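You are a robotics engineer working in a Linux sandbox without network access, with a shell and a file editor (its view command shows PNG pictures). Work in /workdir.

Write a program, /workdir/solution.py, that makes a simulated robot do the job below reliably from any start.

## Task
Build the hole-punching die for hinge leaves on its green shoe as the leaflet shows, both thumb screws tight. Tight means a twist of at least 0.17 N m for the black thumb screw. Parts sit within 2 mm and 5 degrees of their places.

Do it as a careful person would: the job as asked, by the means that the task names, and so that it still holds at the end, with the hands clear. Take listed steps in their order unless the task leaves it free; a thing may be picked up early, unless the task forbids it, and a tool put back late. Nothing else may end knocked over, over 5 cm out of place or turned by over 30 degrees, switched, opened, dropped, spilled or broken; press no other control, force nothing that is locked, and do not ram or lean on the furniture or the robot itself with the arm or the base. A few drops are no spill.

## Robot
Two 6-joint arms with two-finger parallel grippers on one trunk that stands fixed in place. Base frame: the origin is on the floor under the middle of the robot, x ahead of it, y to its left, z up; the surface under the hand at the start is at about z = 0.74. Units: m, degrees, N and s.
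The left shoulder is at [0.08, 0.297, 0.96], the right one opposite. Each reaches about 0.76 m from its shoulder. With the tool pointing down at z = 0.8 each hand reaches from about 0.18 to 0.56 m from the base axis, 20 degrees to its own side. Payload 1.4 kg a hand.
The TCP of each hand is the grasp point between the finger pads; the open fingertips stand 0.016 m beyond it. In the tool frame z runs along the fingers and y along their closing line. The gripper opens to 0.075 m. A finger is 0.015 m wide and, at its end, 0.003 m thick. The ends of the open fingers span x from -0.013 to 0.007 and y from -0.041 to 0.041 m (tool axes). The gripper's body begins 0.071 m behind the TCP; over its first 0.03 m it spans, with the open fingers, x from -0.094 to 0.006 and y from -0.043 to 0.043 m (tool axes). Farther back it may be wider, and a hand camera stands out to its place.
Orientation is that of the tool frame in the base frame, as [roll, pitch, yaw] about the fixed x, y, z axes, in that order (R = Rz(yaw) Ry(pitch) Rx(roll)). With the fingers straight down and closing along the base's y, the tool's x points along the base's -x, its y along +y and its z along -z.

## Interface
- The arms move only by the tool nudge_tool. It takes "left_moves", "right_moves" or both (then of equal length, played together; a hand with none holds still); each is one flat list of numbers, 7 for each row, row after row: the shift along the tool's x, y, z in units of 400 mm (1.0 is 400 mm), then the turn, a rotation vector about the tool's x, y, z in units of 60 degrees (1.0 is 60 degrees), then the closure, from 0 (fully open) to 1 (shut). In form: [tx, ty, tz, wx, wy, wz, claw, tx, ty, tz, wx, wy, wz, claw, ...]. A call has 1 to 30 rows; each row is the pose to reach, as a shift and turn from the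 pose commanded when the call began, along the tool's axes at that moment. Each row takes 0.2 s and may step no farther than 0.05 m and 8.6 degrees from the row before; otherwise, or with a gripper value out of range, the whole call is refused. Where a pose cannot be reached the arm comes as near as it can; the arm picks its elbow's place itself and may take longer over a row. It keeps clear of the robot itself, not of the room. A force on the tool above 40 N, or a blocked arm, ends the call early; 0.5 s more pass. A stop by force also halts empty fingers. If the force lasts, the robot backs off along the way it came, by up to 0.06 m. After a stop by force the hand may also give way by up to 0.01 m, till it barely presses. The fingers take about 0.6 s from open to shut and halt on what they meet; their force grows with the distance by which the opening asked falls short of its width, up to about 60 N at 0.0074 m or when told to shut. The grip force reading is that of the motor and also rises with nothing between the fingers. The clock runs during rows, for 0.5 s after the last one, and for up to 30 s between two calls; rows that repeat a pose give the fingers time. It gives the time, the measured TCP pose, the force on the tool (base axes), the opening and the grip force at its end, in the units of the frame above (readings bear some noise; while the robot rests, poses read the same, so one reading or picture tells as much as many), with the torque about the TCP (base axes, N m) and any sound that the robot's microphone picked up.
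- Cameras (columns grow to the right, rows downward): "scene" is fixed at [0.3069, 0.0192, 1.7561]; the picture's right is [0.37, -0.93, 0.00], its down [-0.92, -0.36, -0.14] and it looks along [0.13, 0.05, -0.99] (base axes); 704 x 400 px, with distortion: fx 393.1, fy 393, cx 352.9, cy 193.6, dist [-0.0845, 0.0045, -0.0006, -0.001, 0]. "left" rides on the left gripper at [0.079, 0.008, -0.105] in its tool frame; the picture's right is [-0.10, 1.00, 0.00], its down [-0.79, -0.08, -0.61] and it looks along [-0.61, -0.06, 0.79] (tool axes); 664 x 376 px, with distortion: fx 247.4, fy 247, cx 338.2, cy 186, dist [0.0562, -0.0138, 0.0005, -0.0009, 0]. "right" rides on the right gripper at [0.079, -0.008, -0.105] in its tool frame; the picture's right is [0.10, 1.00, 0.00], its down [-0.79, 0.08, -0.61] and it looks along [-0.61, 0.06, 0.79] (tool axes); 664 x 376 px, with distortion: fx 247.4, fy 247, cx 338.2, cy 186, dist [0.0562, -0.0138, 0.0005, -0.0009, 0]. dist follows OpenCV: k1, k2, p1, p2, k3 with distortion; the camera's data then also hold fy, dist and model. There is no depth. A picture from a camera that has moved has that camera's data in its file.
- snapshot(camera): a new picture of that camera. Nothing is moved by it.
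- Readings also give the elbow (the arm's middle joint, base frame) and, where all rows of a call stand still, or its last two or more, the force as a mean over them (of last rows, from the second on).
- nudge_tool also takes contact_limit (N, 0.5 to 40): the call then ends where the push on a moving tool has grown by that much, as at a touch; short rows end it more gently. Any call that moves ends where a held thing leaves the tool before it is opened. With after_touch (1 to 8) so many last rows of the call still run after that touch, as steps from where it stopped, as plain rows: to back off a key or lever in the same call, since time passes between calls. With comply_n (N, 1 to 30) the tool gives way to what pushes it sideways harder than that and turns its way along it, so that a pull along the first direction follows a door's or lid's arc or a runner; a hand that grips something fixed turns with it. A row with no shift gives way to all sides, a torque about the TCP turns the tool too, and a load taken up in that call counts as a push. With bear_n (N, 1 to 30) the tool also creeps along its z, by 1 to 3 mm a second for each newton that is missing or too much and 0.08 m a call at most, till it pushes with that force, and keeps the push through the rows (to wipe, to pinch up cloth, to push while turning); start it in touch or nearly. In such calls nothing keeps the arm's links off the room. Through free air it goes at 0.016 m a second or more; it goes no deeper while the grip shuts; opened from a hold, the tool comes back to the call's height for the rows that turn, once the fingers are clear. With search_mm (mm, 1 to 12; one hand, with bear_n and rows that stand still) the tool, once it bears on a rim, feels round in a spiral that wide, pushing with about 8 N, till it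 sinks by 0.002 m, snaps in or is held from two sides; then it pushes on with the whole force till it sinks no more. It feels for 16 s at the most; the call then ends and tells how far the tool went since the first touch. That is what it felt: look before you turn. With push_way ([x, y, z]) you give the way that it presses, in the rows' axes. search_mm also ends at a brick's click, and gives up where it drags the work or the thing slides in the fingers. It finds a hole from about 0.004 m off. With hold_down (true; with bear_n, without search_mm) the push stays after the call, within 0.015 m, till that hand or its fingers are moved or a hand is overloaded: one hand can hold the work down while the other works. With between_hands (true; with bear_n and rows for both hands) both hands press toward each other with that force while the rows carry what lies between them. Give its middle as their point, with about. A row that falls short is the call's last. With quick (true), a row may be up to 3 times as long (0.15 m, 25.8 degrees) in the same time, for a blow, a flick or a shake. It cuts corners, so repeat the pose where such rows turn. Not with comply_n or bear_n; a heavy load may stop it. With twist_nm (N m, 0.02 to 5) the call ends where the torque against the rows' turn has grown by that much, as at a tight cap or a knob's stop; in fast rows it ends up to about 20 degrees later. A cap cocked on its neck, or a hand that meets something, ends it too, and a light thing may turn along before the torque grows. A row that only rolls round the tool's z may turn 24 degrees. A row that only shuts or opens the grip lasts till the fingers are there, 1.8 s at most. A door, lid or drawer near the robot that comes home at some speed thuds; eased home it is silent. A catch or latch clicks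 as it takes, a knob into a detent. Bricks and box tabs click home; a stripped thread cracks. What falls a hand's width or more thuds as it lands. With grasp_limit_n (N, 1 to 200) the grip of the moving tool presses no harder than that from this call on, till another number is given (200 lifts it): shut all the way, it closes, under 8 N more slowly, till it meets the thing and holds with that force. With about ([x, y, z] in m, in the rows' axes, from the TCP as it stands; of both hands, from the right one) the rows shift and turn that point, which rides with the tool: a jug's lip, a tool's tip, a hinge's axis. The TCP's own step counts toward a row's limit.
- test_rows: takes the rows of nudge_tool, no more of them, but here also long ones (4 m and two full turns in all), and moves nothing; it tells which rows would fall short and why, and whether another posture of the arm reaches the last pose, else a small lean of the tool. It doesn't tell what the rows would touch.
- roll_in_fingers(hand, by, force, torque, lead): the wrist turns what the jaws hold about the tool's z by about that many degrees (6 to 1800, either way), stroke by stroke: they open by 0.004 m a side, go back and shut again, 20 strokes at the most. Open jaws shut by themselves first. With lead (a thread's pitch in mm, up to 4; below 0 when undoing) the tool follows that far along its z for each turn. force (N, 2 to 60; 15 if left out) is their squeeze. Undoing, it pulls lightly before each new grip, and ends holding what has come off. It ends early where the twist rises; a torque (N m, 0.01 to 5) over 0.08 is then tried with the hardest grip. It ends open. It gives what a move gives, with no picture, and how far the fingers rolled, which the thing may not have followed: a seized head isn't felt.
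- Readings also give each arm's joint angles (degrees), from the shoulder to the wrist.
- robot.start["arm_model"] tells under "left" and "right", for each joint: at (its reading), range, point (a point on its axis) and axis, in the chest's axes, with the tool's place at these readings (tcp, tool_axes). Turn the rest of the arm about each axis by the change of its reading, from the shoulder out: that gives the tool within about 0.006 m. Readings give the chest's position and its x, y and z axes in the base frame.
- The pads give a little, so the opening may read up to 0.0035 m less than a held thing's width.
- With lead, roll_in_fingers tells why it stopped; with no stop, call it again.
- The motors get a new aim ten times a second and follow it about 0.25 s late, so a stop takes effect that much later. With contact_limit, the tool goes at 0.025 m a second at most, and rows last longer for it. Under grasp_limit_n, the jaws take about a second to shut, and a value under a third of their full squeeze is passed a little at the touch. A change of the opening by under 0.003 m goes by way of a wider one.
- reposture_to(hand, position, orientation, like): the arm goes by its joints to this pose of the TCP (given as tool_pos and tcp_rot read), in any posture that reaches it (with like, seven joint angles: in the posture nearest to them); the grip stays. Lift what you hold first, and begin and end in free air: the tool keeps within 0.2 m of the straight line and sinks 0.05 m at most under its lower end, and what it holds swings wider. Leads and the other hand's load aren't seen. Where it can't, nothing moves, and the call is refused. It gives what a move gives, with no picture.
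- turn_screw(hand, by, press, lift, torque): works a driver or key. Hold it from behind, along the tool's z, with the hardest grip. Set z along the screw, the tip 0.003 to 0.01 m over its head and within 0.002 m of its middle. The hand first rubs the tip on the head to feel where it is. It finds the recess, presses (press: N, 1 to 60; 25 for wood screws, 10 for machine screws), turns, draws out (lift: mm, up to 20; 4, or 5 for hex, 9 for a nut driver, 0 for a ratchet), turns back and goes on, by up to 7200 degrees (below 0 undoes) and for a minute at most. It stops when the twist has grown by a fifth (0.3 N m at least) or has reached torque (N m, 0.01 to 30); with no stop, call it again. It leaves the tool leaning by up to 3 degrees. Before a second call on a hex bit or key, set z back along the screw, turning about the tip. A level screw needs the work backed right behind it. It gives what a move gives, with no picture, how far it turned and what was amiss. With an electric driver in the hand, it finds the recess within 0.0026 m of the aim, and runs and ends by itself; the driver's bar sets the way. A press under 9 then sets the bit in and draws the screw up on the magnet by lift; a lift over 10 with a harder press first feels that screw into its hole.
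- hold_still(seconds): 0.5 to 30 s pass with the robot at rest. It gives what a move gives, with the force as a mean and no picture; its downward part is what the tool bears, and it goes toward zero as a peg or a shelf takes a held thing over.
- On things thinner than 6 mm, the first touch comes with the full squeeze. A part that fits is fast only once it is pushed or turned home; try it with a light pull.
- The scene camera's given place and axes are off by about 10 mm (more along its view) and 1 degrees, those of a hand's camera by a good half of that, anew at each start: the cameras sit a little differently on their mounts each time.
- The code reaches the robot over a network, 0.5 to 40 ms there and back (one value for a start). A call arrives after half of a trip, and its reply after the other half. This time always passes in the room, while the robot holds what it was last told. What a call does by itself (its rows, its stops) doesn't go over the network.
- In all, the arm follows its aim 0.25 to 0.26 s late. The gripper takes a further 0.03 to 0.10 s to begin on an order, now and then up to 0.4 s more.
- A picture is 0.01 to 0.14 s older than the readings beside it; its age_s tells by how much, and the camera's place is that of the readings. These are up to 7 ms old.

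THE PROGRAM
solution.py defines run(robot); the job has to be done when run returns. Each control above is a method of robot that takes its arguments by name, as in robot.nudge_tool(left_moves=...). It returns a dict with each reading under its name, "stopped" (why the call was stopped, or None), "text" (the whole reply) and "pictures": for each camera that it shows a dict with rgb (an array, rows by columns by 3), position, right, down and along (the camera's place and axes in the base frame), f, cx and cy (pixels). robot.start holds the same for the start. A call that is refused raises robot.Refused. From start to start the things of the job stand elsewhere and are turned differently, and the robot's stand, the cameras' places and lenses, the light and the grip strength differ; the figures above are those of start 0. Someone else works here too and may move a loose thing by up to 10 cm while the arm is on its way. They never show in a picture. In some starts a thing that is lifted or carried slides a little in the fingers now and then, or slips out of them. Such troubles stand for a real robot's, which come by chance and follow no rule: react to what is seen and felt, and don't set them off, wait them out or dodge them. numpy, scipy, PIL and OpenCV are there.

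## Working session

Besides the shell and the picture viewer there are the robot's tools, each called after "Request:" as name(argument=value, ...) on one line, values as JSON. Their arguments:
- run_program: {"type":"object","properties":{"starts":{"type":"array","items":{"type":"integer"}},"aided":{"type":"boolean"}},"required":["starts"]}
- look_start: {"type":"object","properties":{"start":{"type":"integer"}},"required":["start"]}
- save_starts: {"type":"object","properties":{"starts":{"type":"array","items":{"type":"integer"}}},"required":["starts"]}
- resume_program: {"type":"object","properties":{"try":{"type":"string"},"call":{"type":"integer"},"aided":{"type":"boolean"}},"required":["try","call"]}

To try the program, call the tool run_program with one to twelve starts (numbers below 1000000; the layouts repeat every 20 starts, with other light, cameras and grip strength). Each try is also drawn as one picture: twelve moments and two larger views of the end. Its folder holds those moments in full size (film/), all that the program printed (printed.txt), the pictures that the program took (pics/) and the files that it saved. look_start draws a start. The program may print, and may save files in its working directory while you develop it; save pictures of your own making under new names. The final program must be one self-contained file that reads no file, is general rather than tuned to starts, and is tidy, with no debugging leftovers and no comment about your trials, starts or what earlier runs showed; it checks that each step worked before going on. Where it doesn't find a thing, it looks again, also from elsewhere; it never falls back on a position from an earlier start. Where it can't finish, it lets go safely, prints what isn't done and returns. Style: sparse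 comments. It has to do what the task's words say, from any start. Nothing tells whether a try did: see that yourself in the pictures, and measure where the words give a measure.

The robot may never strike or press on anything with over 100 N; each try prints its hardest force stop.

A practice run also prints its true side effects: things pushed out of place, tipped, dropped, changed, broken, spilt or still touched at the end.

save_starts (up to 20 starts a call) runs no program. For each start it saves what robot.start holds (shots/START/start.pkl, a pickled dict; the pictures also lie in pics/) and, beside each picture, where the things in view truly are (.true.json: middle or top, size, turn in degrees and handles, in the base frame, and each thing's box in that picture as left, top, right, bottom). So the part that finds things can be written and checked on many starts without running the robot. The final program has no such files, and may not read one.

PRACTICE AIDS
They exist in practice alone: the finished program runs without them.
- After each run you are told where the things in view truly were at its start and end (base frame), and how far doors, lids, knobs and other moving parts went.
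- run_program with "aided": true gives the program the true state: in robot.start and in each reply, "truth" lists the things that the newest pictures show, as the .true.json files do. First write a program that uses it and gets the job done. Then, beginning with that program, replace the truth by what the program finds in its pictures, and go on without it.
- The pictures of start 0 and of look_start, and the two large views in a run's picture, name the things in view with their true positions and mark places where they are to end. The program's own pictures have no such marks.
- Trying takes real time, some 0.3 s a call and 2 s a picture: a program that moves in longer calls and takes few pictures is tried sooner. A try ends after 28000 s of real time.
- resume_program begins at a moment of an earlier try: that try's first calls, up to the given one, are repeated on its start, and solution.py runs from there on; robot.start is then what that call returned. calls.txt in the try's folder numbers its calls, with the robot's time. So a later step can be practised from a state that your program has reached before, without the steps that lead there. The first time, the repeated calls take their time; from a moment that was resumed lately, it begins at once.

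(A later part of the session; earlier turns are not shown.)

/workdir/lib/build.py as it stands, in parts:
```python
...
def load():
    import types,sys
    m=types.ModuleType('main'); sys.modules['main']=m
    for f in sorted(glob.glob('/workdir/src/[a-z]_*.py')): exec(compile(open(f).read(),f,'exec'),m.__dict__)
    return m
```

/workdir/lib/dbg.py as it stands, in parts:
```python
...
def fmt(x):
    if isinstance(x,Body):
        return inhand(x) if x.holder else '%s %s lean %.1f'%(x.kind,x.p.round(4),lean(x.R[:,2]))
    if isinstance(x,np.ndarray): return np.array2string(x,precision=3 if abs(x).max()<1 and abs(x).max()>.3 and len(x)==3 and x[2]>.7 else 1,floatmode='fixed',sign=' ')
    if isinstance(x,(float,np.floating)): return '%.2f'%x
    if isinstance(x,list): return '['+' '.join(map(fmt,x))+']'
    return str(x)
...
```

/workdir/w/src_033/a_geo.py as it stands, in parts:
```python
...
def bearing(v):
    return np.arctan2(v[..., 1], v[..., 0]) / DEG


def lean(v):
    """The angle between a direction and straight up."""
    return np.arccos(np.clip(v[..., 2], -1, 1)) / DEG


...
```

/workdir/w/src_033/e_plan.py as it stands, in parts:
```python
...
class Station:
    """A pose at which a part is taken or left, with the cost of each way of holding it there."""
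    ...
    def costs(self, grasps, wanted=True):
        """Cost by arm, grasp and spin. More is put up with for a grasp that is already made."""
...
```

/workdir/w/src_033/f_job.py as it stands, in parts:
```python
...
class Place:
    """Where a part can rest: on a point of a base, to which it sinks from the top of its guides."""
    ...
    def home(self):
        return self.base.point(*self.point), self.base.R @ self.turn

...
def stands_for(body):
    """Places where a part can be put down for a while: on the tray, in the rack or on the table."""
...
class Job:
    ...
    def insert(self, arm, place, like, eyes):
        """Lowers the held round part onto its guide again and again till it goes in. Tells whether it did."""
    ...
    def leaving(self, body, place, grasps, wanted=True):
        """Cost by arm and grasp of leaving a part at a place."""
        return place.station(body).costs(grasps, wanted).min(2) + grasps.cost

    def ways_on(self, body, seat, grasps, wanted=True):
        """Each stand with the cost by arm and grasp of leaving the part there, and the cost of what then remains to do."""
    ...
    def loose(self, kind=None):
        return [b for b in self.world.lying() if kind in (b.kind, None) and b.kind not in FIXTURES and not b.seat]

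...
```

```bash
cd /workdir; cat src/b_see.py
```

```text
# ---------------------------------------------------------------- pictures

class Field:
    """Values for each pixel of a picture, within a span, kept as whole numbers to save memory."""

    def __init__(self, values, span, kind=np.uint8):
        self.zero = np.iinfo(kind).max // 2
        self.unit = span / self.zero
        self.data = (values / self.unit + self.zero + .5).clip(0, 2 * self.zero).astype(kind)

    def values(self):
        return (self.data.astype(np.float32) - self.zero) * self.unit

    def at(self, uv):
        flat = uv.astype(np.float32).reshape(-1, 2)
        rows = np.pad(flat, ((0, 256 - len(flat) % 256), (0, 0))).reshape(-1, 256, 2)
        found = cv2.remap(self.data, rows, None, cv2.INTER_LINEAR, borderMode=cv2.BORDER_REPLICATE)
        found = found.reshape(rows.size // 2, -1)[:len(flat)].reshape(*uv.shape[:-1], found.size * 2 // rows.size)
        return (found.astype(np.float32) - self.zero) * self.unit


class View:
    """A picture of a hand camera, with the state of its arm."""

    def __init__(self, picture, arm):
        self.rgb, self.arm, self.state = picture['rgb'], arm, arm.state
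        self.focal = np.array([picture['f'], picture['fy']])
        self.centre = np.array([picture['cx'], picture['cy']])
        self.dist = np.array(picture['dist'], float)
        self.size = np.array(self.rgb.shape[1::-1])
        self.cache, self.outlines = {}, {}
        self.locate()

    def locate(self):
        self.p, self.R, self.A = self.arm.camera(self.state)
        self.fingers = self.arm.solids(self.state, False)
        p, R, _ = self.arm.tool(self.state)
        self.gripper_row = self.project(p + R @ [.008, 0, -.062])[1]

    def share(self, body):
        """The share of a body's edges that was found in the picture, or -1 if it should not show."""
        return self.outlines[body].fit if body in self.outlines else -1

    def project(self, X):
        return self.pixel((X - self.p) @ self.R)

    def pixel(self, C):
        z = np.maximum(C[..., 2], 1e-3)
        x, y = C[..., 0] / z, C[..., 1] / z
        r = np.minimum(x * x + y * y, 3)
        k1, k2, p1, p2, k3 = self.dist.tolist()
        (fx, fy), (cx, cy) = self.focal.tolist(), self.centre.tolist()
        return np.stack([(x * k + 2 * p1 * x * y + p2 * (r + 2 * x * x)) * fx + cx,
                         (y * k + p1 * (r + 2 * y * y) + 2 * p2 * x * y) * fy + cy], -1)

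    def rays(self, uv):
        K = np.array([[self.focal[0], 0, self.centre[0]], [0, self.focal[1], self.centre[1]], [0, 0, 1]])
        xy = cv2.undistortPoints(np.array(uv, float).reshape(-1, 1, 2), K, self.dist).reshape(-1, 2)
        return np.c_[xy, np.ones(len(xy))] @ self.R.T

    def on_plane(self, uv, z):
        rays = self.rays(uv)
        return self.p + rays * ((z - self.p[2]) / np.minimum(rays[:, 2], -1e-3))[:, None]

    def inside(self, uv):
        u, v = uv[..., 0], uv[..., 1]
        behind_gripper = (v > self.gripper_row) & (abs(u - self.centre[0]) < 270)
        return (u > 4) & (v > 4) & (u < self.size[0] - 5) & (v < self.size[1] - 5) & ~behind_gripper

    @property
    def image(self):
        """Brightness and two colour differences, on a scale on which shade and light count alike."""
        if 'image' not in self.cache:
            log = cv2.LUT(self.rgb, (np.log(np.arange(256) + 24.) * 100).astype(np.float32))
            self.cache['image'] = Field(cv2.transform(log, np.array([[.3, .4, .3], [.9, -.9, 0], [.4, .4, -.8]])), 600, np.uint16)
        return self.cache['image']

    def edge_field(self, blur):
        """The direction of the edges (as a doubled angle), with their strength levelled."""
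        if blur not in self.cache:
            smooth = cv2.GaussianBlur(self.image.values(), (0, 0), .8)
            gx, gy = (cv2.Sobel(smooth, -1, *d, scale=1 / 8) for d in ((1, 0), (0, 1)))
            xx, yy, xy = (cv2.transform(a * b, np.ones((1, 3))) for a, b in ((gx, gx), (gy, gy), (gx, gy)))
            level = np.sqrt(xx + yy + 1e-6) * (np.sqrt(xx + yy) + 4)
            self.cache[blur] = Field(cv2.GaussianBlur(cv2.merge([(xx - yy) / level, 2 * xy / level]), (0, 0), blur), 1)
        return self.cache[blur]

    def agreement(self, uv, normal, blur):
        """How well the picture bears out edges at uv (any leading shape) with these normals."""
        field = self.edge_field(blur).at(uv)
        nx, ny = normal[..., 0], normal[..., 1]
        return field[..., 0] * (nx * nx - ny * ny) + field[..., 1] * 2 * nx * ny

    def nearest_edge(self, uv, normal, radius, darker):
        """Offset along the normal and strength of the likeliest edge; darker tells which side must be darker."""
        k = np.arange(-2 * radius - 2, 2 * radius + 3) * .5
        line = uv[:, None] + normal[:, None] * k[:, None]
        along = (normal[:, ::-1] * [.8, -.8])[:, None]
        profile = self.image.at(line) / 2 + (self.image.at(line + along) + self.image.at(line - along)) / 4
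        slope, k = profile[:, 2:] - profile[:, :-2], k[2:-2]
        g = np.where(darker[:, None] * slope[..., 0] <= 0, norm(slope, axis=2), 0)
        peaks = (g[:, 1:-1] >= g[:, :-2]) & (g[:, 1:-1] > g[:, 2:])
        score = np.sqrt(g[:, 1:-1]) * peaks * np.exp(-(k / radius) ** 2)
        i, j = np.arange(len(uv)), score.argmax(1)
        a, b, c = g[i, j], g[i, j + 1], g[i, j + 2]
        return k[j] + .25 * np.clip((a - c) / np.minimum(a - 2 * b + c, -1e-6), -1, 1), b * (score[i, j] > 0)


class Outline:
    """The edges of one body that a view should show, and how they shift with a twist of the body."""

    def __init__(self, view, body, pose, lines, is_hole):
        self.view, self.body = view, body
        self.origin, self.R, A = pose
        self.A = A - lever(self.origin - view.p) @ view.A
        self.X, self.step = lines[:, :3] @ self.R.T + self.origin, lines[:, 3:] @ self.R.T
        self.outward = cross(self.step, self.R[:, 2]) * is_hole[:, None]
        self.keep(view.inside(view.project(self.X)) & ((self.X - view.p) @ view.R[:, 2] > .02))

    def keep(self, chosen):
        self.X, self.step, self.outward = self.X[chosen], self.step[chosen], self.outward[chosen]

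    def prepare(self):
        view, X = self.view, self.X
        self.uv = view.project(X)
        slope = np.stack([view.project(X + e * 1e-5) - self.uv for e in EYE], -1) / 1e-5
        along = np.einsum('nij,nj->ni', slope, self.step)
        self.weight = np.minimum(norm(along, axis=1) / 3, 1)
        self.normal = unit(along)[:, ::-1] * [-1, 1]
        self.darker = -np.sign(np.einsum('ni,nij,nj->n', self.normal, slope, self.outward))
        self.shift = np.concatenate([slope, cross((X - self.origin)[:, None], slope)], -1)
        self.J = np.einsum('ni,nij->nj', self.normal, self.shift)

    def moved(self, twist):
        return self.view.project((self.X - self.origin) @ rot(twist[3:]).T + self.origin + twist[:3])

    def match(self, twist, radius):
        """Normal equations for the twist from the edges near the moved outline; sets the share that fits."""
        offset, strength = self.view.nearest_edge(self.moved(twist), self.normal, radius, self.darker)
        trust = strength ** 2 / (strength ** 2 + 7 ** 2)
        self.support = strength ** 2 / (strength ** 2 + 4 ** 2) * np.exp(-(offset / .9) ** 2)
        self.fit = np.average(self.support, weights=self.weight)
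        w = self.weight * trust / (1 + (offset / (.25 * radius)) ** 2) / (.25 * radius) ** 2
        return (self.J.T * w) @ self.J, self.J.T @ (w * (offset + self.J @ twist))


def certainty(outlines):
    """How well some views bear out a part. All its quarters must show, which a strip of shade or a long edge does not."""
    if not outlines:
        return 0
    total, weight = np.array([0, 0, 0, .135 * (outlines[0].R[2, 2] > .9)]), np.full(4, .3)
    for o in outlines:
        quarters = o.body.shape.quarters((o.X - o.origin) @ o.R, o.step @ o.R, (o.view.p - o.origin) @ o.R) * o.weight
        quarters /= quarters.sum(1, keepdims=True) + 3
        total += quarters @ o.support
        weight += quarters.sum(1)
    return 1 / np.mean(weight / (total + 1e-6))


def root_of(covariance):
    values, vectors = np.linalg.eigh(covariance)
    return vectors * np.sqrt(values.clip(0))


def rough_twists(outlines, S, random):
    """Searches the uncertain directions for the twists that lay the outlines on the pictures' edges."""
    root = root_of(S)
    shift = np.concatenate([o.shift @ root[6 * i:6 * i + 6] for i, o in enumerate(outlines)])
    uv, normal, weight = (np.concatenate([getattr(o, name) for o in outlines]) for name in ('uv', 'normal', 'weight'))
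    source = np.concatenate([np.full(len(o.X), id(o.view)) for o in outlines])
    thin = max(1, len(uv) // 220)
    shift, uv, normal, weight, source = (x[::thin] for x in (shift, uv, normal, weight, source))
    flat = shift.reshape(-1, len(S))
    values, vectors = np.linalg.eigh(flat.T @ flat / len(uv))
    wide = values > .8 ** 2
    if not wide.any():
        return np.zeros(len(S))
    pixels, basis = np.sqrt(values[wide]), vectors[:, wide]
    modes = (flat @ basis).T.astype(np.float32)
    best = np.zeros((1, len(pixels)))
    widest = float(pixels.max())
    stages = [(np.inf, 3, int(np.clip(8 * widest ** 2, 100, 2500)))] if widest > 2.5 else []
    stages += [(6, 3, 400)] * (widest > 6) + [(3, 3, 300)] * (widest > 6) + [(2, 1.2, 250), (1, 1.2, 150)]
    for spread, blur, count in stages:
        steps = random.normal(size=(count, len(pixels))) * np.minimum(1.2, spread / pixels)
        trials = np.vstack([best, best[random.integers(len(best), size=count)] + steps])
        at = uv + (trials.astype(np.float32) @ modes).reshape(len(trials), -1, 2)
        score = -.25 * (trials ** 2).sum(1)
        for view in dict.fromkeys(o.view for o in outlines):
            k = source == id(view)
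            score += view.agreement(at[:, k], normal[k], blur) @ weight[k] * thin if k.any() else 0
        best = trials[np.argsort(-score)[:12 if spread > 3 else 4]]
    return root @ basis @ best[0]


# ---------------------------------------------------------------- estimate

class Body:
    """A thing with its pose: in the room, or in the tool frame of the arm that holds it."""

    def __init__(self, world, kind, p, R, covariance):
        self.world, self.kind, self.shape = world, kind, SHAPES[kind]
        self.p, self.R = np.array(p, float), R
        self.holder = None
        self.seat = None
        self.tight = False
        self.misses = 0
        self.slot = world.add_states(covariance)

    def pose(self):
        A = np.zeros((6, len(self.world.P)))
        if self.holder is None:
            A[:, self.slot] = np.eye(6)
            return self.p, self.R, A
        p, R, tool = self.holder.tool()
        A[:, self.slot] = twice(R)
        return p + R @ self.p, R @ self.R, A + lever(R @ self.p) @ tool

    def point(self, x=0., y=0., z=0.):
        p, R, _ = self.pose()
        return p + R @ [x, y, z]

    def middle(self):
        return self.point(*self.shape.centre)

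    def correct(self, change):
        self.p, self.R = self.p + change[self.slot][:3], rot(change[self.slot][3:]) @ self.R

    def reverse(self):
        """Takes the top of an even part for its foot."""
        step, A = self.R[:, 2] * self.shape.height, self.pose()[2]
        self.p, self.R = self.p + step, self.R @ turned(1, 180)
        self.world.redefine(self.slot, lever(step) @ A)

    def certainty(self, views):
        return certainty([view.outlines[self] for view in views if self in view.outlines])

    def loosen(self, shift, turn):
        """Adds uncertainty, in mm and degrees: in the room's axes, or in the tool's and about the pads."""
        A = lever(self.p - PADS) if self.holder else np.eye(6)
        self.world.P[self.slot, self.slot] += A @ spread_of(shift, turn) @ A.T

    def tie(self, base, point, shift, turn):
        """Takes in that the body sits square on a point of another, within so many mm and degrees."""
        (p, R, A), (bp, bR, bA) = self.pose(), base.pose()
        error = np.r_[bp + bR @ point - p, swing(R[:, 2], bR[:, 2]) if self.shape.round else rotvec(bR @ R.T)]
        self.world.observe(A - lever(p - bp) @ bA, error, np.sqrt(np.diag(spread_of(shift, turn))))

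    def rest_at(self, height, angle):
        """Takes in that the middle of a round body lies at this height, and that its axis leans by this angle."""
        p, R, A = self.pose()
        r, axis = R @ self.shape.centre, R[:, 2]
        error = np.r_[height - (p + r)[2], swing(axis, yawed(bearing(axis)) @ turned(1, angle)[:, 2])]
        fixed = EYE[:2] if angle % 180 == 0 else unit(cross(UP, axis))[None]
        self.world.observe(np.vstack([lever(r)[2] @ A, fixed @ A[3:]]), np.r_[error[0], fixed @ error[1:]],
                           [.3 * MM] + [.3 * DEG] * len(fixed))

    def touch(self, guide, height):
        """Takes in that the body's foot bears on another body at this height."""
        (p, _, A), (gp, _, gA) = self.pose(), guide.pose()
        self.world.observe((A - lever(p - gp) @ gA)[2:3], [height - p[2]], .8 * MM)

    def pierce(self, plate, y):
        """Takes in that the body's axis runs through a hole of a plate."""
        (p, R, A), (bp, _, bA) = self.pose(), plate.pose()
        hole = plate.point(0, y, plate.shape.height / 2)
        r = R[:, 2] * ((hole - p) @ R[:, 2])
        self.world.observe((lever(r) @ A - lever(hole - bp) @ bA)[:2], (hole - p - r)[:2], .4 * MM)

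    def centre_in_hand(self):
        """Takes in that the closing fingers have centred the body, and squared it unless it lay far askew."""
        self.loosen([.5, 3, .4], [8, 1, 8])
        axes = self.R.T[2:] if self.shape.round else self.R.T[1:]
        r = axes.T @ axes @ (PADS - self.p)
        A = np.zeros((len(axes) + 1, len(self.world.P)))
        A[0, self.slot], A[1:, self.slot] = lever(r)[1], np.c_[0 * axes, cross(axes, EYE[1])]
        wedged = max(norm(axes[:, 1]) - 4 * DEG, 0) * (not self.shape.round)
        self.world.observe(A, -np.r_[(self.p + r)[1], axes[:, 1]], [.15 * MM + .005 * wedged] + [.3 * DEG + .6 * wedged] * len(axes))

    def pass_to(self, holder):
        p, R, A = self.pose()
        if holder is not None:
            tp, tR, tool = holder.tool()
            p, R, A = tR.T @ (p - tp), tR.T @ R, twice(tR.T) @ (A - lever(p - tp) @ tool)
        self.p, self.R, self.holder = p, R, holder
        self.world.redefine(self.slot, A)


def spread_of(shift, turn):
    return np.diag(np.r_[np.ones(3) * shift * MM, np.ones(3) * turn * DEG] ** 2)


class World:
    def __init__(self):
        self.P = np.zeros((0, 0))
        self.arms, self.bodies, self.doubts = [], [], []
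        self.random = np.random.default_rng(0)

    def add_states(self, covariance):
        slot = slice(len(self.P), len(self.P) + len(covariance))
        self.P = np.pad(self.P, (0, len(covariance)))
        self.P[slot, slot] = covariance
        return slot

    def add(self, kind, p, R, shift, turn):
        self.bodies.append(Body(self, kind, p, R, spread_of(shift, turn)))
        return self.bodies[-1]

    def suppose(self, kind, p, R):
        """Adds a part as found by a search."""
        if not SHAPES[kind].round:
            return self.add(kind, p, R, 2, 1)
        return self.add(kind, p, R, *(([2, 2, .4], [.6, .6, 2]) if abs(R[2, 2]) < .7 else ([2, 2, 1], 2)))

    def doubt(self, body):
        """Forgets a body; it takes more to believe in one at this place again."""
        self.bodies.remove(body)
        self.doubts.append((body.kind, body.middle()))

    def doubted(self, kind, middle):
        return sum(k == kind and norm(middle - other) < .012 for k, other in self.doubts)

    def all(self, kind):
        return [b for b in self.bodies if b.kind == kind]

    def lying(self, but=None):
        """The bodies that no hand holds."""
        return [b for b in self.bodies if not b.holder and b is not but]

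    def redefine(self, slot, A):
        self.P[slot] = A @ self.P
        self.P[:, slot] = self.P @ A.T

    def correct(self, change):
        for thing in self.arms + self.bodies:
            thing.correct(change)

    def observe(self, A, error, sigma):
        """Takes in that A times the change of the state is error, give or take sigma."""
        PA = self.P @ A.T
        gain = PA @ np.linalg.inv(A @ PA + np.diag(np.ones(len(A)) * np.square(sigma)))
        self.correct(gain @ error)
        self.P -= gain @ PA.T
        self.P = (self.P + self.P.T) / 2

    def outlines(self, view, bodies):
        view.locate()
        poses = {b: b.pose() for b in self.bodies}
        found = []
        for body in bodies:
            p, R, _ = poses[body]
            if norm(p - view.p) < (.45 if body.shape.round else .7):
                found.append(Outline(view, body, poses[body], *body.shape.edges((view.p - p) @ R)))
        found = [o for o in found if len(o.X) >= 8]
        if not found:
            return []
        X = np.vstack([o.X for o in found])
        owner = np.concatenate([np.full(len(o.X), id(o.body)) for o in found])
        seen = np.ones(len(X), bool)
        for body, (p, R, _) in poses.items():
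            near = seen & (norm(cross(unit(X - view.p), p + R @ body.shape.centre - view.p), axis=1) < body.shape.reach + MM)
            for chosen, margin in ((near & (owner == id(body)), -.2 * MM), (near & (owner != id(body)), .6 * MM * body.shape.round - .1 * MM)):
                for solid in body.shape.solids if chosen.any() else ():
                    seen[chosen] &= ~solid.hides((view.p - p) @ R, (X[chosen] - p) @ R, margin)
        for arm in self.arms:
            for solid, p, R in arm.solids(view.state if arm is view.arm else None, arm is not view.arm):
                seen &= ~solid.hides((view.p - p) @ R, (X - p) @ R, MM)
        for o in found:
            o.keep(seen[owner == id(o.body)])
        found = [o for o in found if len(o.X) >= 8]
        for o in found:
            o.prepare()
        return [o for o in found if o.weight.sum() > 4]

    def align(self, outlines):
        """The twists that fit the outlines to their picture, with what the filter needs to take them in."""
        A = np.vstack([o.A for o in outlines])
        PA = self.P @ A.T
        S = A @ PA
        blocks = [slice(6 * i, 6 * i + 6) for i in range(len(outlines))]
        for o, k in zip(outlines, blocks):
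            S[k, k] += spread_of(.6 * norm(o.origin - o.view.p), .03)
        own = np.array([np.sqrt(np.trace(o.shift.mean(0) @ S[k, k] @ o.shift.mean(0).T)) for o, k in zip(outlines, blocks)])
        twists = rough_twists(outlines, S, self.random) if own.max() > 1.5 else np.zeros(len(S))
        for radius in (4, 3, 2, 2) if own.max() > 1.5 else (3, 2, 2):
            H, b = np.zeros_like(S), np.zeros(len(S))
            for o, k in zip(outlines, blocks):
                Hk, bk = o.match(twists[k], radius)
                if radius > 2 or o.fit > .25:
                    H[k, k], b[k] = Hk, bk
            M = np.linalg.inv(np.eye(len(S)) + H @ S)
            twists = S @ M @ b
        for o, k in zip(outlines, blocks):
            o.twist = twists[k]
        return PA @ M @ b, PA @ M @ H @ PA.T

    def fit(self, views, bodies):
        """Corrects the estimate by some pictures, each of which keeps the outlines that it shows."""
        for last in (False, False, True):
            outlines = [o for view in views for o in self.outlines(view, bodies)]
            if not outlines:
                return
            change, learnt = self.align(outlines)
            self.correct(change)
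            if last or max(abs(o.shift @ o.twist).max() for o in outlines) < 6:
                break
        self.P -= (learnt + learnt.T) / 2
        for o in outlines:
            o.view.locate()
            o.view.outlines[o.body] = o

    def trial(self, kind, p, R, views):
        """How well some views bear out a part near this pose, and the pose that fits them. Nothing is taken in."""
        P, body = self.P, self.suppose(kind, p, R)
        outlines = [o for view in views for o in self.outlines(view, [body])]
        if outlines:
            body.correct(self.align(outlines)[0])
        self.P = P
        self.bodies.remove(body)
        return certainty(outlines), body.p, body.R

    def has_room(self, shape, middle, but=None):
        """Whether a part with its middle here keeps out of the other parts."""
        room = max(shape.shaft - 2 * MM, 3 * MM) if shape.round else 3 * MM
        return all(solid.distance((middle - b.pose()[0]) @ b.pose()[1]) > room
                   for b in self.bodies if b.kind not in FIXTURES and b is not but for solid in b.shape.solids)
```

```bash
cd /workdir; ls runs/033_start101; cat w/dev_solution.py | tail -90; python w/mock.py 1
```

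```text
calls.txt
ck_1008.pkl
ck_1038.pkl
ck_108.pkl
ck_1177.pkl
ck_1307.pkl
ck_1386.pkl
ck_212.pkl
ck_239.pkl
ck_276.pkl
ck_308.pkl
ck_336.pkl
ck_365.pkl
ck_391.pkl
ck_420.pkl
ck_44.pkl
ck_476.pkl
ck_508.pkl
ck_539.pkl
ck_78.pkl
ck_949.pkl
ck_983.pkl
film
film.png
log.pkl
out.txt
pics
printed.txt
solution.py
import sys; sys.path.insert(0,'/workdir/lib')
from dbg import *
def run(robot):
    dev_run(robot)
 1 OK sim742 cpu18 doL:1>0 doL:1>1 diPR:13>2 buL:4>0 buL:5>1 buL:6>1 piL:1>0 piL:1>0 spL:1>0 spL:2>1 puPR:8>2 puL:4>0 puL:6>1 puL:22>stand(0.40,0.12) puL:9>4 toPL:3>1 scL:2>0 scL:5>2 swingL:12/7 swingL:12/8
```

```bash
cd /workdir; cat w/tru.py; cat w/map.py | head -40; sed -n 1,30p runs/033_start101/out.txt | cut -c1-200
```

```text
# python w/tru.py RUN t0 t1 [names]: truth changes
import sys,pickle; import numpy as np
log=pickle.load(open(f'/workdir/runs/{sys.argv[1]}/log.pkl','rb')); a,b=map(float,sys.argv[2:4]); names=sys.argv[4:]
last=None
for n,k,r in log:
    if 't' in r and a<=r['t']<=b and r.get('truth'):
        s=' '.join('%s%s t%s y%s'%(t['name'].split()[-2][:3]+t['name'].split()[-1][:3] if ' ' in t['name'] else t['name'],np.round(np.array(t['centre'])*1000).astype(int).tolist(),t['tilt'],t['yaw']) for t in r['truth'] if not names or any(x in t['name'] for x in names))
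        if s!=last: print('%.1f'%r['t'],n[:5],s)
        last=s
import sys; sys.path.insert(0,'/workdir/lib'); sys.path.insert(0,'/workdir/w')
from dbg import *
import json,glob
def layout(i):
    T={}
    for f in glob.glob(f'/workdir/shots/{i}/pics/*.true.json'):
        for t in json.load(open(f))['things']: T[t['name'],tuple(t['centre'])]=t
    return list(T.values())
COL={'pillar':(120,120,120),'dowel':(160,160,160),'spring':(255,0,0),'bush':(220,170,0),'punch':(0,160,160),'screw':(0,0,0),'die plate':(40,40,40),'punch plate':(190,190,200),'top plate':(0,0,255)}
if __name__=='__main__':
  ims=[]
  for i in range(20):
    T=layout(i); im=np.full((260,400,3),255,np.uint8); S=400
    px=lambda x,y:(int(200-y*S),int(260-(x-.15)*S))
    pil=min([t['centre'] for t in T if t['name']=='guide pillar'],key=lambda c:c[1]); sh=np.array([pil[0]-.03,pil[1]-.295])
    def box(c,hx,hy,col,yaw=0,th=1):
        P=(corners((-hx,hx),(-hy,hy),(0,))[[0,1,3,2]]@yawed(yaw).T)[:,:2]+c[:2]
        cv2.polylines(im,[np.array([px(*p) for p in P])],True,col,th)
    box(sh,.04,.098,(0,160,0)); box(sh,.05,.125,(0,160,0)); box(sh+[-.02,.283],.075,.105,(160,100,0)); box(sh+[-.056,-.266],.11,.095,(160,100,0))
    for t in T:
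        k=NAMES.get(t['name']); c=np.array(t['centre'])
        if k is None: print(i,t); continue
        if 'plate' in k: box(c,t['size'][0]/2,t['size'][1]/2,COL[k],t['yaw'],1+(t['tilt']>0))
        else: cv2.circle(im,px(*c[:2]),max(2,int(SHAPES[k].radius*S)),COL[k],-1 if t['tilt']<3 else 1)
        if t['tilt']>0: cv2.putText(im,str(t['tilt']),px(*c[:2]),0,.4,(255,0,255))
    cv2.putText(im,f'{i} n={len(T)}',(3,14),0,.5,(0,0,0)); cv2.rectangle(im,(0,0),(399,259),(0,0,0))
    ims.append(im)
  grid(ims,4)
  21 mount [0.84 0.84 0.84 0.84 0.84 0.84 0.84 0.84 0.84] [-4.0 -3.1  8.8]
  40 mount [0.88 0.88 0.88 0.88 0.88 0.88 0.88 0.88 0.88] [-7.1  0.0  6.0]
  40 shoe [0.63 0.63]
  40 shoe []
  40 shoe []
  40 rack [0.58 0.58]
  40 tray [0.53 0.53]
  40 leaflet [0.85 0.85]
  40   tried die plate [ 0.402 -0.190  0.762] 0.34 0.75 True
  40   tried die plate [ 0.491 -0.167  0.763] 8.44 0.43 False
  40   tried die plate [ 0.492 -0.165  0.756] 12.45 0.40 False
  40   tried punch plate [ 0.494 -0.195  0.762] 1.13 0.70 True
  40   tried top plate [ 0.335 -0.007  0.749] 0.33 0.81 True
  40   tried pillar [ 0.529  0.368  0.794] 0.80 0.58 True
  40   tried dowel [ 0.528  0.317  0.765] 3.54 0.52 True
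  40   tried pillar [ 0.529  0.428  0.794] 2.81 0.50 True
  40   tried dowel [ 0.528  0.273  0.766] 2.64 0.49 True
  40   tried dowel [ 0.423  0.350  0.766] 3.59 0.37 False
  40   tried bush [ 0.441  0.244  0.749] 2.05 0.81 True
  40   tried bush [ 0.302 -0.123  0.750] 0.92 0.80 True
  40   tried screw [ 0.378  0.157  0.760] 0.75 0.72 True
  40   tried bush [ 0.611  0.058  0.749] 0.19 0.71 True
  40   tried spring [ 0.402 -0.061  0.763] 1.21 0.71 True
  40   tried punch [ 0.321  0.395  0.762] 1.31 0.62 True
  40   tried screw [ 0.702  0.407  0.760] 0.63 0.58 True
  40   tried punch [ 0.543  0.036  0.764] 4.84 0.56 True
  40   tried punch [ 0.530  0.045  0.781] 2.04 0.43 False
  40   tried punch [ 0.593  0.064  0.760] 5.15 0.37 False
  40   tried punch [ 0.536  0.229  0.745] 85.55 0.62 True
  40   tried punch [ 0.536  0.229  0.745] 85.55 0.62 True
```

```bash
cd /workdir; cat lib/dbg.py | head -120; python w/tru.py 033_start101 0 1000 punch | cut -c1-250 | head -20
```

```text
import os; os.environ['OMP_NUM_THREADS']='1'; os.environ['OPENBLAS_NUM_THREADS']='1'
import pickle,time,numpy as np,cv2,build
cv2.setNumThreads(1)
M=build.load()
from main import *
np.set_printoptions(precision=3,suppress=True,linewidth=170)
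NAMES={'guide pillar':'pillar','dowel':'dowel','red die spring':'spring','black die plate':'die plate','gold die bush':'bush','hole punch':'punch','silver punch plate':'punch plate','blue top plate':'top plate','black thumb screw':'screw'}
def grid(ims,n,name='/workdir/w/a.png',s=1):
    ims=[np.ascontiguousarray(i) for i in ims]
    ims=[np.dstack([i]*3) if i.ndim==2 else i for i in ims]
    h=max(i.shape[0] for i in ims); w=max(i.shape[1] for i in ims)
    ims=[np.pad(i,((0,h-i.shape[0]),(0,w-i.shape[1]),(0,0))) for i in ims]
    while len(ims)%n: ims.append(np.zeros_like(ims[0]))
    g=np.vstack([np.hstack(ims[i:i+n]) for i in range(0,len(ims),n)])
    if s!=1: g=cv2.resize(g,None,fx=s,fy=s,interpolation=cv2.INTER_CUBIC if s>1 else cv2.INTER_AREA)
    cv2.imwrite(name,g[...,::-1])
def overlay(v,s=2,at=None,half=(80,60),dots=True,gain=1):
    im=cv2.resize(np.clip(v.rgb*float(gain),0,255).astype(np.uint8),None,fx=s,fy=s,interpolation=cv2.INTER_CUBIC)
    for o in v.outlines.values() if dots else []:
        v0=(v.p,v.R); 
        for u in (o.uv+o.shift@o.twist+.5)*s-.5: cv2.circle(im,(int(u[0]*16),int(u[1]*16)),10,(255,0,255) if o.fit>.2 else (255,255,0),-1,cv2.LINE_AA,4)
    if at is not None:
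        u=(v.project(at) if len(at)==3 else np.array(at)); u=np.clip(u,half,v.size-half).astype(int)
        im=im[(u[1]-half[1])*s:(u[1]+half[1])*s,(u[0]-half[0])*s:(u[0]+half[0])*s]
    return im
class Log:
    def __init__(s,robot):
        s.r=robot; s.log=[('start',{},robot.start)]; s.start=robot.start; s.Refused=robot.Refused; s.truth=robot.start.get('truth')
    def __getattr__(s,n):
        if n.startswith('__'): raise AttributeError(n)
        def f(**k):
            r=getattr(s.r,n)(**k); s.log.append((n,k,r)); s.truth=r.get('truth') or s.truth; return r
        return f
    def note(s,**k): s.log.append(('note',k,{}))
    def save(s): pickle.dump(s.log,open('log.pkl','wb'))
def seed(world,truth):
    pil=min([t['centre'] for t in truth if t['name']=='guide pillar'],key=lambda c:c[1]); sh=np.array([pil[0]-.03,pil[1]-.295,.762])
    shoe=world.add('shoe',sh,EYE,.01,.01)
    world.add('rack',sh+[-.02,.28,0],EYE,3,.3); world.add('tray',sh+[-.055,-.26,-.004],EYE,4,.3)
    for t in truth:
        k=NAMES.get(t['name'])
        if not k or t['tilt']>3: continue
        R=yawed(t['yaw']+90) if 'plate' in k else EYE
        world.add(k,np.array(t['centre'])-UP*SHAPES[k].height/2,R,.5,[.2,.2,.6] if t['tilt']==0 else 2)
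    return shoe
import hashlib,traceback
Log.__getstate__=lambda s:{}
def key(r): return hashlib.md5(repr((round(r['t'],1),r['left_joint angles'],r['right_joint angles'])).encode()).hexdigest()[:10]
def checkpoint(robot,obj,label=''):
    r=robot.hold_still(seconds=.5); n=sum(x[0] not in('note','start') for x in robot.log)+getattr(robot,'base',0)
    pickle.dump((n,obj),open(f'ck_{n}.pkl','wb')); print(f'[checkpoint {label}: call {n} t={r["t"]} cpu={time.process_time():.0f}]')
def restore(robot):
    robot.base=0
    if robot.start['t']==0: return None
    f='/workdir/runs/%s/ck_%s.pkl'%tuple(open('/workdir/resume.txt').read().split())
    robot.base,obj=pickle.load(open(f,'rb')); w=obj if isinstance(obj,World) else obj.world
    for a in w.arms: a.robot=robot; q=a.state.q; a.read(robot.start); print('resume diff',a.state.q-q)
    if hasattr(obj,'robot'): obj.robot=robot
    for b in w.bodies: b.shape=SHAPES[b.kind]
    return obj
def keep(robot,v,tag=''):
    robot.note(view=dict(tag=tag,rgb=v.rgb,p=v.p,R=v.R,focal=v.focal,centre=v.centre,dist=v.dist,side=v.arm.name,tool=v.arm.tool(v.state)[:2],
        bodies=[(b.kind,)+b.pose()[:2] for b in v.arm.world.bodies],dots=[(o.body.kind,o.fit,o.uv+o.shift@o.twist) for o in v.outlines.values()]))
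def kept(run):
    out=[]
    for n,k,r in pickle.load(open(f'/workdir/runs/{run}/log.pkl','rb')):
        if n=='note' and 'view' in k:
            v=View.__new__(View); v.__dict__.update(k['view']); v.size=np.array(v.rgb.shape[1::-1]); v.cache={}; out.append(v)
    return out
def show(v,s=2,at=None,half=(80,60),dots=True,gain=1):
    im=cv2.resize(np.clip(v.rgb*float(gain),0,255).astype(np.uint8),None,fx=s,fy=s,interpolation=cv2.INTER_CUBIC)
    for k,f,uv in v.dots if dots else []:
        for u in (uv+.5)*s-.5: cv2.circle(im,(int(u[0]*16),int(u[1]*16)),9,(255,0,255) if f>.2 else (255,255,0),-1,cv2.LINE_AA,4)
    if at is not None:
        u=(v.project(np.array(at)) if len(at)==3 else np.array(at)); u=np.clip(u,half,v.size-half).astype(int)
        im=np.ascontiguousarray(im[(u[1]-half[1])*s:(u[1]+half[1])*s,(u[0]-half[0])*s:(u[0]+half[0])*s])
    cv2.putText(im,v.tag,(3,14),0,.45,(255,255,0),1,cv2.LINE_AA)
    return im

class Quiet:
    """send prints to out.txt so that the tool reply stays short"""
    def __enter__(s):
        import sys; s.old=sys.stdout; sys.stdout=open('out.txt','w',buffering=1)
    def __exit__(s,*a):
        import sys; sys.stdout.close(); sys.stdout=s.old

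def replay_survey(run):
    log=pickle.load(open(f'/workdir/runs/{run}/log.pkl','rb'))
    class Rb: start=log[0][2]
    w=World(); A={n:Arm(Rb,w,n) for n in ('left','right')}; V={n:[] for n in A}
    for n,k,r in log[1:]:
        if n=='nudge_tool':
            for s in A:
                if s+'_moves' in k: A[s].read(r)
        if n=='snapshot' and k['camera'] in A and len(V[k['camera']])<6: V[k['camera']].append(View(r['pictures'][k['camera']],A[k['camera']]))
    T={}
    for n,k,r in log:
        for t in r.get('truth') or []: T[t['name'],tuple(np.round(t['centre'],2))]=t
    return w,V,list(T.values())
def dev(*a): pass
M.dev=dev

STATE={'robot':None,'last':''}
def fmt(x):
    if isinstance(x,Body):
        return inhand(x) if x.holder else '%s %s lean %.1f'%(x.kind,x.p.round(4),lean(x.R[:,2]))
    if isinstance(x,np.ndarray): return np.array2string(x,precision=3 if abs(x).max()<1 and abs(x).max()>.3 and len(x)==3 and x[2]>.7 else 1,floatmode='fixed',sign=' ')
    if isinstance(x,(float,np.floating)): return '%.2f'%x
    if isinstance(x,list): return '['+' '.join(map(fmt,x))+']'
    return str(x)
def inhand(b):
    P=b.world.P[b.slot,b.slot]; return 'foot %s axis %s sd %s'%((b.p*1000).round(1),np.degrees(np.arctan2(-b.R[:2,2],-b.R[2,2])).round(1),np.sqrt(np.diag(P))[:3].round(4)*1000)
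def now(robot): return next(r['t'] for n,k,r in robot.log[::-1] if 't' in r)
def dev(what,*a):
    robot=STATE['robot']
    if robot is None: return
    if what=='print':
        STATE['last']=' '.join(map(fmt,a)); print('%4.0f'%now(robot),STATE['last'])
    elif what=='views':
        for v in a[0]: keep(robot,v,'%d %s t%.0f'%(sum(n=='note' and 'view' in k for n,k,r in robot.log),v.arm.name[0],now(robot)))
0.0 start holpun[329, 395, 760] t0 y-32.0 holpun[551, 40, 765] t0 y-52.0 holpun[544, 231, 745] t85 y-106.0 punpla[506, -193, 763] t0 y-82.0
10.2 nudge holpun[551, 40, 765] t0 y-52.0 holpun[544, 231, 745] t85 y-106.0 punpla[506, -193, 763] t0 y-82.0
13.1 nudge holpun[329, 395, 760] t0 y-32.0 holpun[551, 40, 765] t0 y-52.0 holpun[544, 231, 745] t85 y-106.0 punpla[506, -193, 763] t0 y-82.0
15.7 nudge holpun[551, 40, 765] t0 y-52.0 holpun[544, 231, 745] t85 y-106.0 punpla[506, -193, 763] t0 y-82.0
21.2 nudge holpun[329, 395, 760] t0 y-32.0 holpun[551, 40, 765] t0 y-52.0 holpun[544, 231, 745] t85 y-106.0 punpla[506, -193, 763] t0 y-82.0
201.4 nudge holpun[551, 40, 765] t0 y-52.0 holpun[544, 231, 745] t85 y-106.0 punpla[506, -193, 763] t0 y-82.0
283.4 nudge holpun[329, 395, 760] t0 y-32.0 holpun[551, 40, 765] t0 y-52.0 holpun[544, 231, 745] t85 y-106.0 punpla[506, -193, 763] t0 y-82.0
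315.4 nudge holpun[551, 40, 765] t0 y-52.0 holpun[544, 231, 745] t85 y-106.0 punpla[506, -193, 763] t0 y-82.0
431.4 nudge holpun[329, 395, 760] t0 y-32.0 holpun[551, 40, 765] t0 y-52.0 holpun[544, 231, 745] t85 y-106.0 punpla[506, -193, 763] t0 y-82.0
481.9 nudge holpun[551, 40, 765] t0 y-52.0 holpun[544, 231, 745] t85 y-106.0 punpla[506, -193, 763] t0 y-82.0
588.2 nudge holpun[329, 395, 760] t0 y-32.0 holpun[551, 40, 765] t0 y-52.0 holpun[544, 231, 745] t85 y-106.0 punpla[506, -193, 763] t0 y-82.0
681.3 nudge holpun[551, 40, 765] t0 y-52.0 holpun[544, 231, 745] t85 y-106.0 punpla[506, -193, 763] t0 y-82.0
708.1 nudge holpun[329, 395, 760] t0 y-32.0 holpun[551, 40, 765] t0 y-52.0 holpun[544, 231, 745] t85 y-106.0 punpla[506, -193, 763] t0 y-82.0
711.1 nudge holpun[329, 395, 760] t0 y-32.0 holpun[551, 40, 765] t0 y-52.0 holpun[544, 231, 745] t85 y-106.0 punpla[501, -194, 787] t1 y-82.0
716.6 nudge holpun[329, 395, 760] t0 y-32.0 holpun[551, 40, 765] t0 y-52.0 holpun[544, 231, 745] t85 y-106.0 punpla[498, 68, 846] t3 y-89.0
720.8 nudge holpun[329, 395, 760] t0 y-32.0 holpun[551, 40, 765] t0 y-52.0 holpun[544, 231, 745] t85 y-106.0 punpla[500, 68, 846] t3 y-90.0
726.3 nudge holpun[329, 395, 760] t0 y-32.0 holpun[551, 40, 765] t0 y-52.0 holpun[544, 231, 745] t85 y-106.0 punpla[500, 67, 846] t3 y-90.0
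729.6 nudge holpun[329, 395, 760] t0 y-32.0 holpun[551, 40, 765] t0 y-52.0 holpun[544, 231, 745] t85 y-106.0 punpla[500, 67, 853] t3 y-90.0
739.0 nudge holpun[329, 395, 760] t0 y-32.0 holpun[551, 40, 765] t0 y-52.0 holpun[544, 231, 745] t85 y-106.0 punpla[504, 68, 842] t1 y-91.0
742.4 nudge holpun[329, 395, 760] t0 y-32.0 holpun[551, 40, 765] t0 y-52.0 holpun[544, 231, 745] t85 y-106.0 punpla[502, 73, 843] t1 y-90.0
```

```bash
cd /workdir; cat > w/q5.py <<'E'
import sys; sys.path.insert(0,'/workdir/lib')
from dbg import *
n,job=pickle.load(open('/workdir/runs/033_start101/ck_539.pkl','rb'))
w=job.world
for b in w.bodies: b.shape=SHAPES[b.kind]
for b in w.bodies: print(fmt(b), b.seat is not None, bearing(b.R[:,2]).round())
body=job.loose('punch')[0]; g=job.grasps['punch']
seat=Place(job.shoe,np.array([0,-26,23.3])*MM,guides=w.all('punch plate'))
taking=Station(body,body.p,body.R,LIFT,True).costs(g)
print('taking',taking.min((1,2)), (taking.min((0,2))<NO_WAY).sum(), len(g.cost))
on=job.leaving(body,seat,g); print('onward',on.min(1))
for i in np.flatnonzero(taking.min((0,2))<NO_WAY): print(i, g.p[i]/MM, lean(-g.R[i][:,2]).round(), g.cost[i].round(1), taking[:,i].min(1).round(1), on[:,i].round(1))
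print(len(stands_for(body)))
for s in stands_for(body): print(s.home()[0], bearing(s.home()[1][:,2]).round(), lean(s.home()[1][:,2]).round())
for s,there,rem in job.ways_on(body,seat,g,taking.min((0,2))<NO_WAY): print(s.home()[0], bearing(s.home()[1][:,2]).round(), there.min(1), rem)
E
python w/q5.py
```

```text
shoe [0.495 0.072 0.762] lean 0.0 False -24.0
rack [0.478 0.354 0.763] lean 0.3 False 21.0
tray [ 0.483 -0.198  0.759] lean 0.1 False -103.0
leaflet [ 0.7   -0.063  0.743] lean 2.2 False 8.0
die plate [0.495 0.073 0.762] lean 0.3 True 161.0
punch plate [0.495 0.071 0.808] lean 0.2 True 165.0
top plate [ 0.336 -0.007  0.741] lean 0.5 False 8.0
pillar [0.496 0.144 0.745] lean 0.7 True -80.0
dowel [0.495 0.118 0.745] lean 0.8 True 153.0
pillar [0.495 0.    0.745] lean 1.1 True -126.0
dowel [0.495 0.026 0.745] lean 1.2 True 141.0
bush [0.495 0.046 0.761] lean 0.9 True 175.0
bush [0.495 0.072 0.762] lean 0.8 True 162.0
screw [0.378 0.157 0.741] lean 1.0 False -112.0
bush [0.495 0.098 0.762] lean 0.8 True -174.0
spring [0.495 0.144 0.762] lean 1.3 True -159.0
punch [0.495 0.071 0.786] lean 1.1 True -170.0
screw [0.703 0.407 0.74 ] lean 0.9 False -139.0
punch [0.495 0.097 0.785] lean 0.7 True -142.0
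punch [0.517 0.238 0.743] lean 85.0 False -28.0
spring [ 0.494 -0.     0.762] lean 0.2 True -56.0Traceback (most recent call last):
  File "/workdir/w/q5.py", line 7, in <module>
    body=job.loose('punch')[0]; g=job.grasps['punch']
                                  ~~~~~~~~~~^^^^^^^^^
TypeError: 'NoneType' object is not subscriptable
```

```bash
cd /workdir; sed -i "s/g=job.grasps\['punch'\]/g=Grasps.of_round(SHAPES['punch'])/" w/q5.py; python w/q5.py | tail -n +22
```

```text
taking [   0.164 1000.   ] 28 542
onward [3.825 4.782]
54 [-13.5   0.   40.5] 90.0 4.4 [   2.7 1000. ] [1004.4 1004.4]
55 [-12.797   0.     38.776] 98.0 4.2 [   0.6 1000. ] [1004.2 1004.2]
56 [-11.875   0.     37.159] 105.0 3.8 [   1.4 1000. ] [1003.8 1003.8]
108 [-13.5   0.   38.5] 90.0 2.6 [   2.6 1000. ] [1002.6 1002.6]
110 [-12.797   0.     36.776] 98.0 2.6 [   0.6 1000. ] [1002.6 1002.6]
112 [-11.875   0.     35.159] 105.0 2.6 [   1.5 1000. ] [1002.6 1002.6]
173 [-13.5   0.   36.5] 90.0 2.6 [   2.3 1000. ] [1002.6 1002.6]
175 [-12.797   0.     34.776] 98.0 2.6 [   0.7 1000. ] [1002.6 1002.6]
177 [-11.875   0.     33.159] 105.0 2.6 [   1.5 1000. ] [1002.6 1002.6]
255 [-13.5   0.   34.5] 90.0 2.6 [   1.9 1000. ] [1002.6 1002.6]
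257 [-12.797   0.     32.776] 98.0 2.6 [   0.8 1000. ] [1002.6 1002.6]
361 [-13.5   0.   31.5] 90.0 2.7 [   1.5 1000. ] [1002.7 1002.7]
362 [-13.5   0.   39.5] 90.0 3.2 [   2.6 1000. ] [1003.2 1003.2]
364 [-12.797   0.     29.776] 98.0 2.8 [   1.9 1000. ] [1002.8 1002.8]
365 [-13.841   0.     37.708] 98.0 3.1 [   0.2 1000. ] [1003.1 1003.1]
368 [-13.946   0.     35.887] 105.0 3.1 [   0.4 1000. ] [1003.1 1003.1]
371 [-13.812   0.     34.067] 112.0 3.0 [   1.1 1000. ] [1003. 1003.]
374 [-13.441   0.     32.281] 120.0 3.1 [   2.4 1000. ] [1003.1 1003.1]
458 [-13.5   0.   28.5] 90.0 6.0 [   1.2 1000. ] [1006. 1006.]
459 [-13.5   0.   36.5] 90.0 2.6 [   2.3 1000. ] [1002.6 1002.6]
461 [-12.797   0.     26.776] 98.0 7.2 [   2.6 1000. ] [1007.2 1007.2]
462 [-13.841   0.     34.708] 98.0 2.6 [   0.6 1000. ] [1002.6 1002.6]
464 [-13.946   0.     32.887] 105.0 2.7 [   0.8 1000. ] [1002.7 1002.7]
466 [-13.812   0.     31.067] 112.0 3.5 [   2.1 1000. ] [1003.5 1003.5]
468 [-13.441   0.     29.281] 120.0 5.2 [   2.4 1000. ] [1005.2 1005.2]
533 [-13.5   0.   32.5] 90.0 2.6 [   1.6 1000. ] [1002.6 1002.6]
535 [-13.841   0.     30.708] 98.0 2.7 [   0.6 1000. ] [1002.7 1002.7]
537 [-13.946   0.     28.887] 105.0 4.6 [   1.8 1000. ] [1004.6 1004.6]
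7
[0.477 0.329 0.748] 21.0 0.0
[0.478 0.379 0.748] 21.0 0.0
[0.478 0.429 0.748] 21.0 0.0
[0.426 0.349 0.748] 21.0 0.0
[0.426 0.414 0.748] 21.0 0.0
[0.527 0.274 0.748] 21.0 0.0
[0.527 0.319 0.748] 21.0 0.0Traceback (most recent call last):
  File "/workdir/w/q5.py", line 15, in <module>
    for s,there,rem in job.ways_on(body,seat,g,taking.min((0,2))<NO_WAY): print(s.home()[0], bearing(s.home()[1][:,2]).round(), there.min(1), rem)
                       ~~~~~~~~~~~^^^^^^^^^^^^^^^^^^^^^^^^^^^^^^^^^^^^^^
  File "/workdir/src/f_job.py", line 845, in ways_on
    anew = self.grasps[body.kind]
           ~~~~~~~~~~~^^^^^^^^^^^
TypeError: 'NoneType' object is not subscriptable
```

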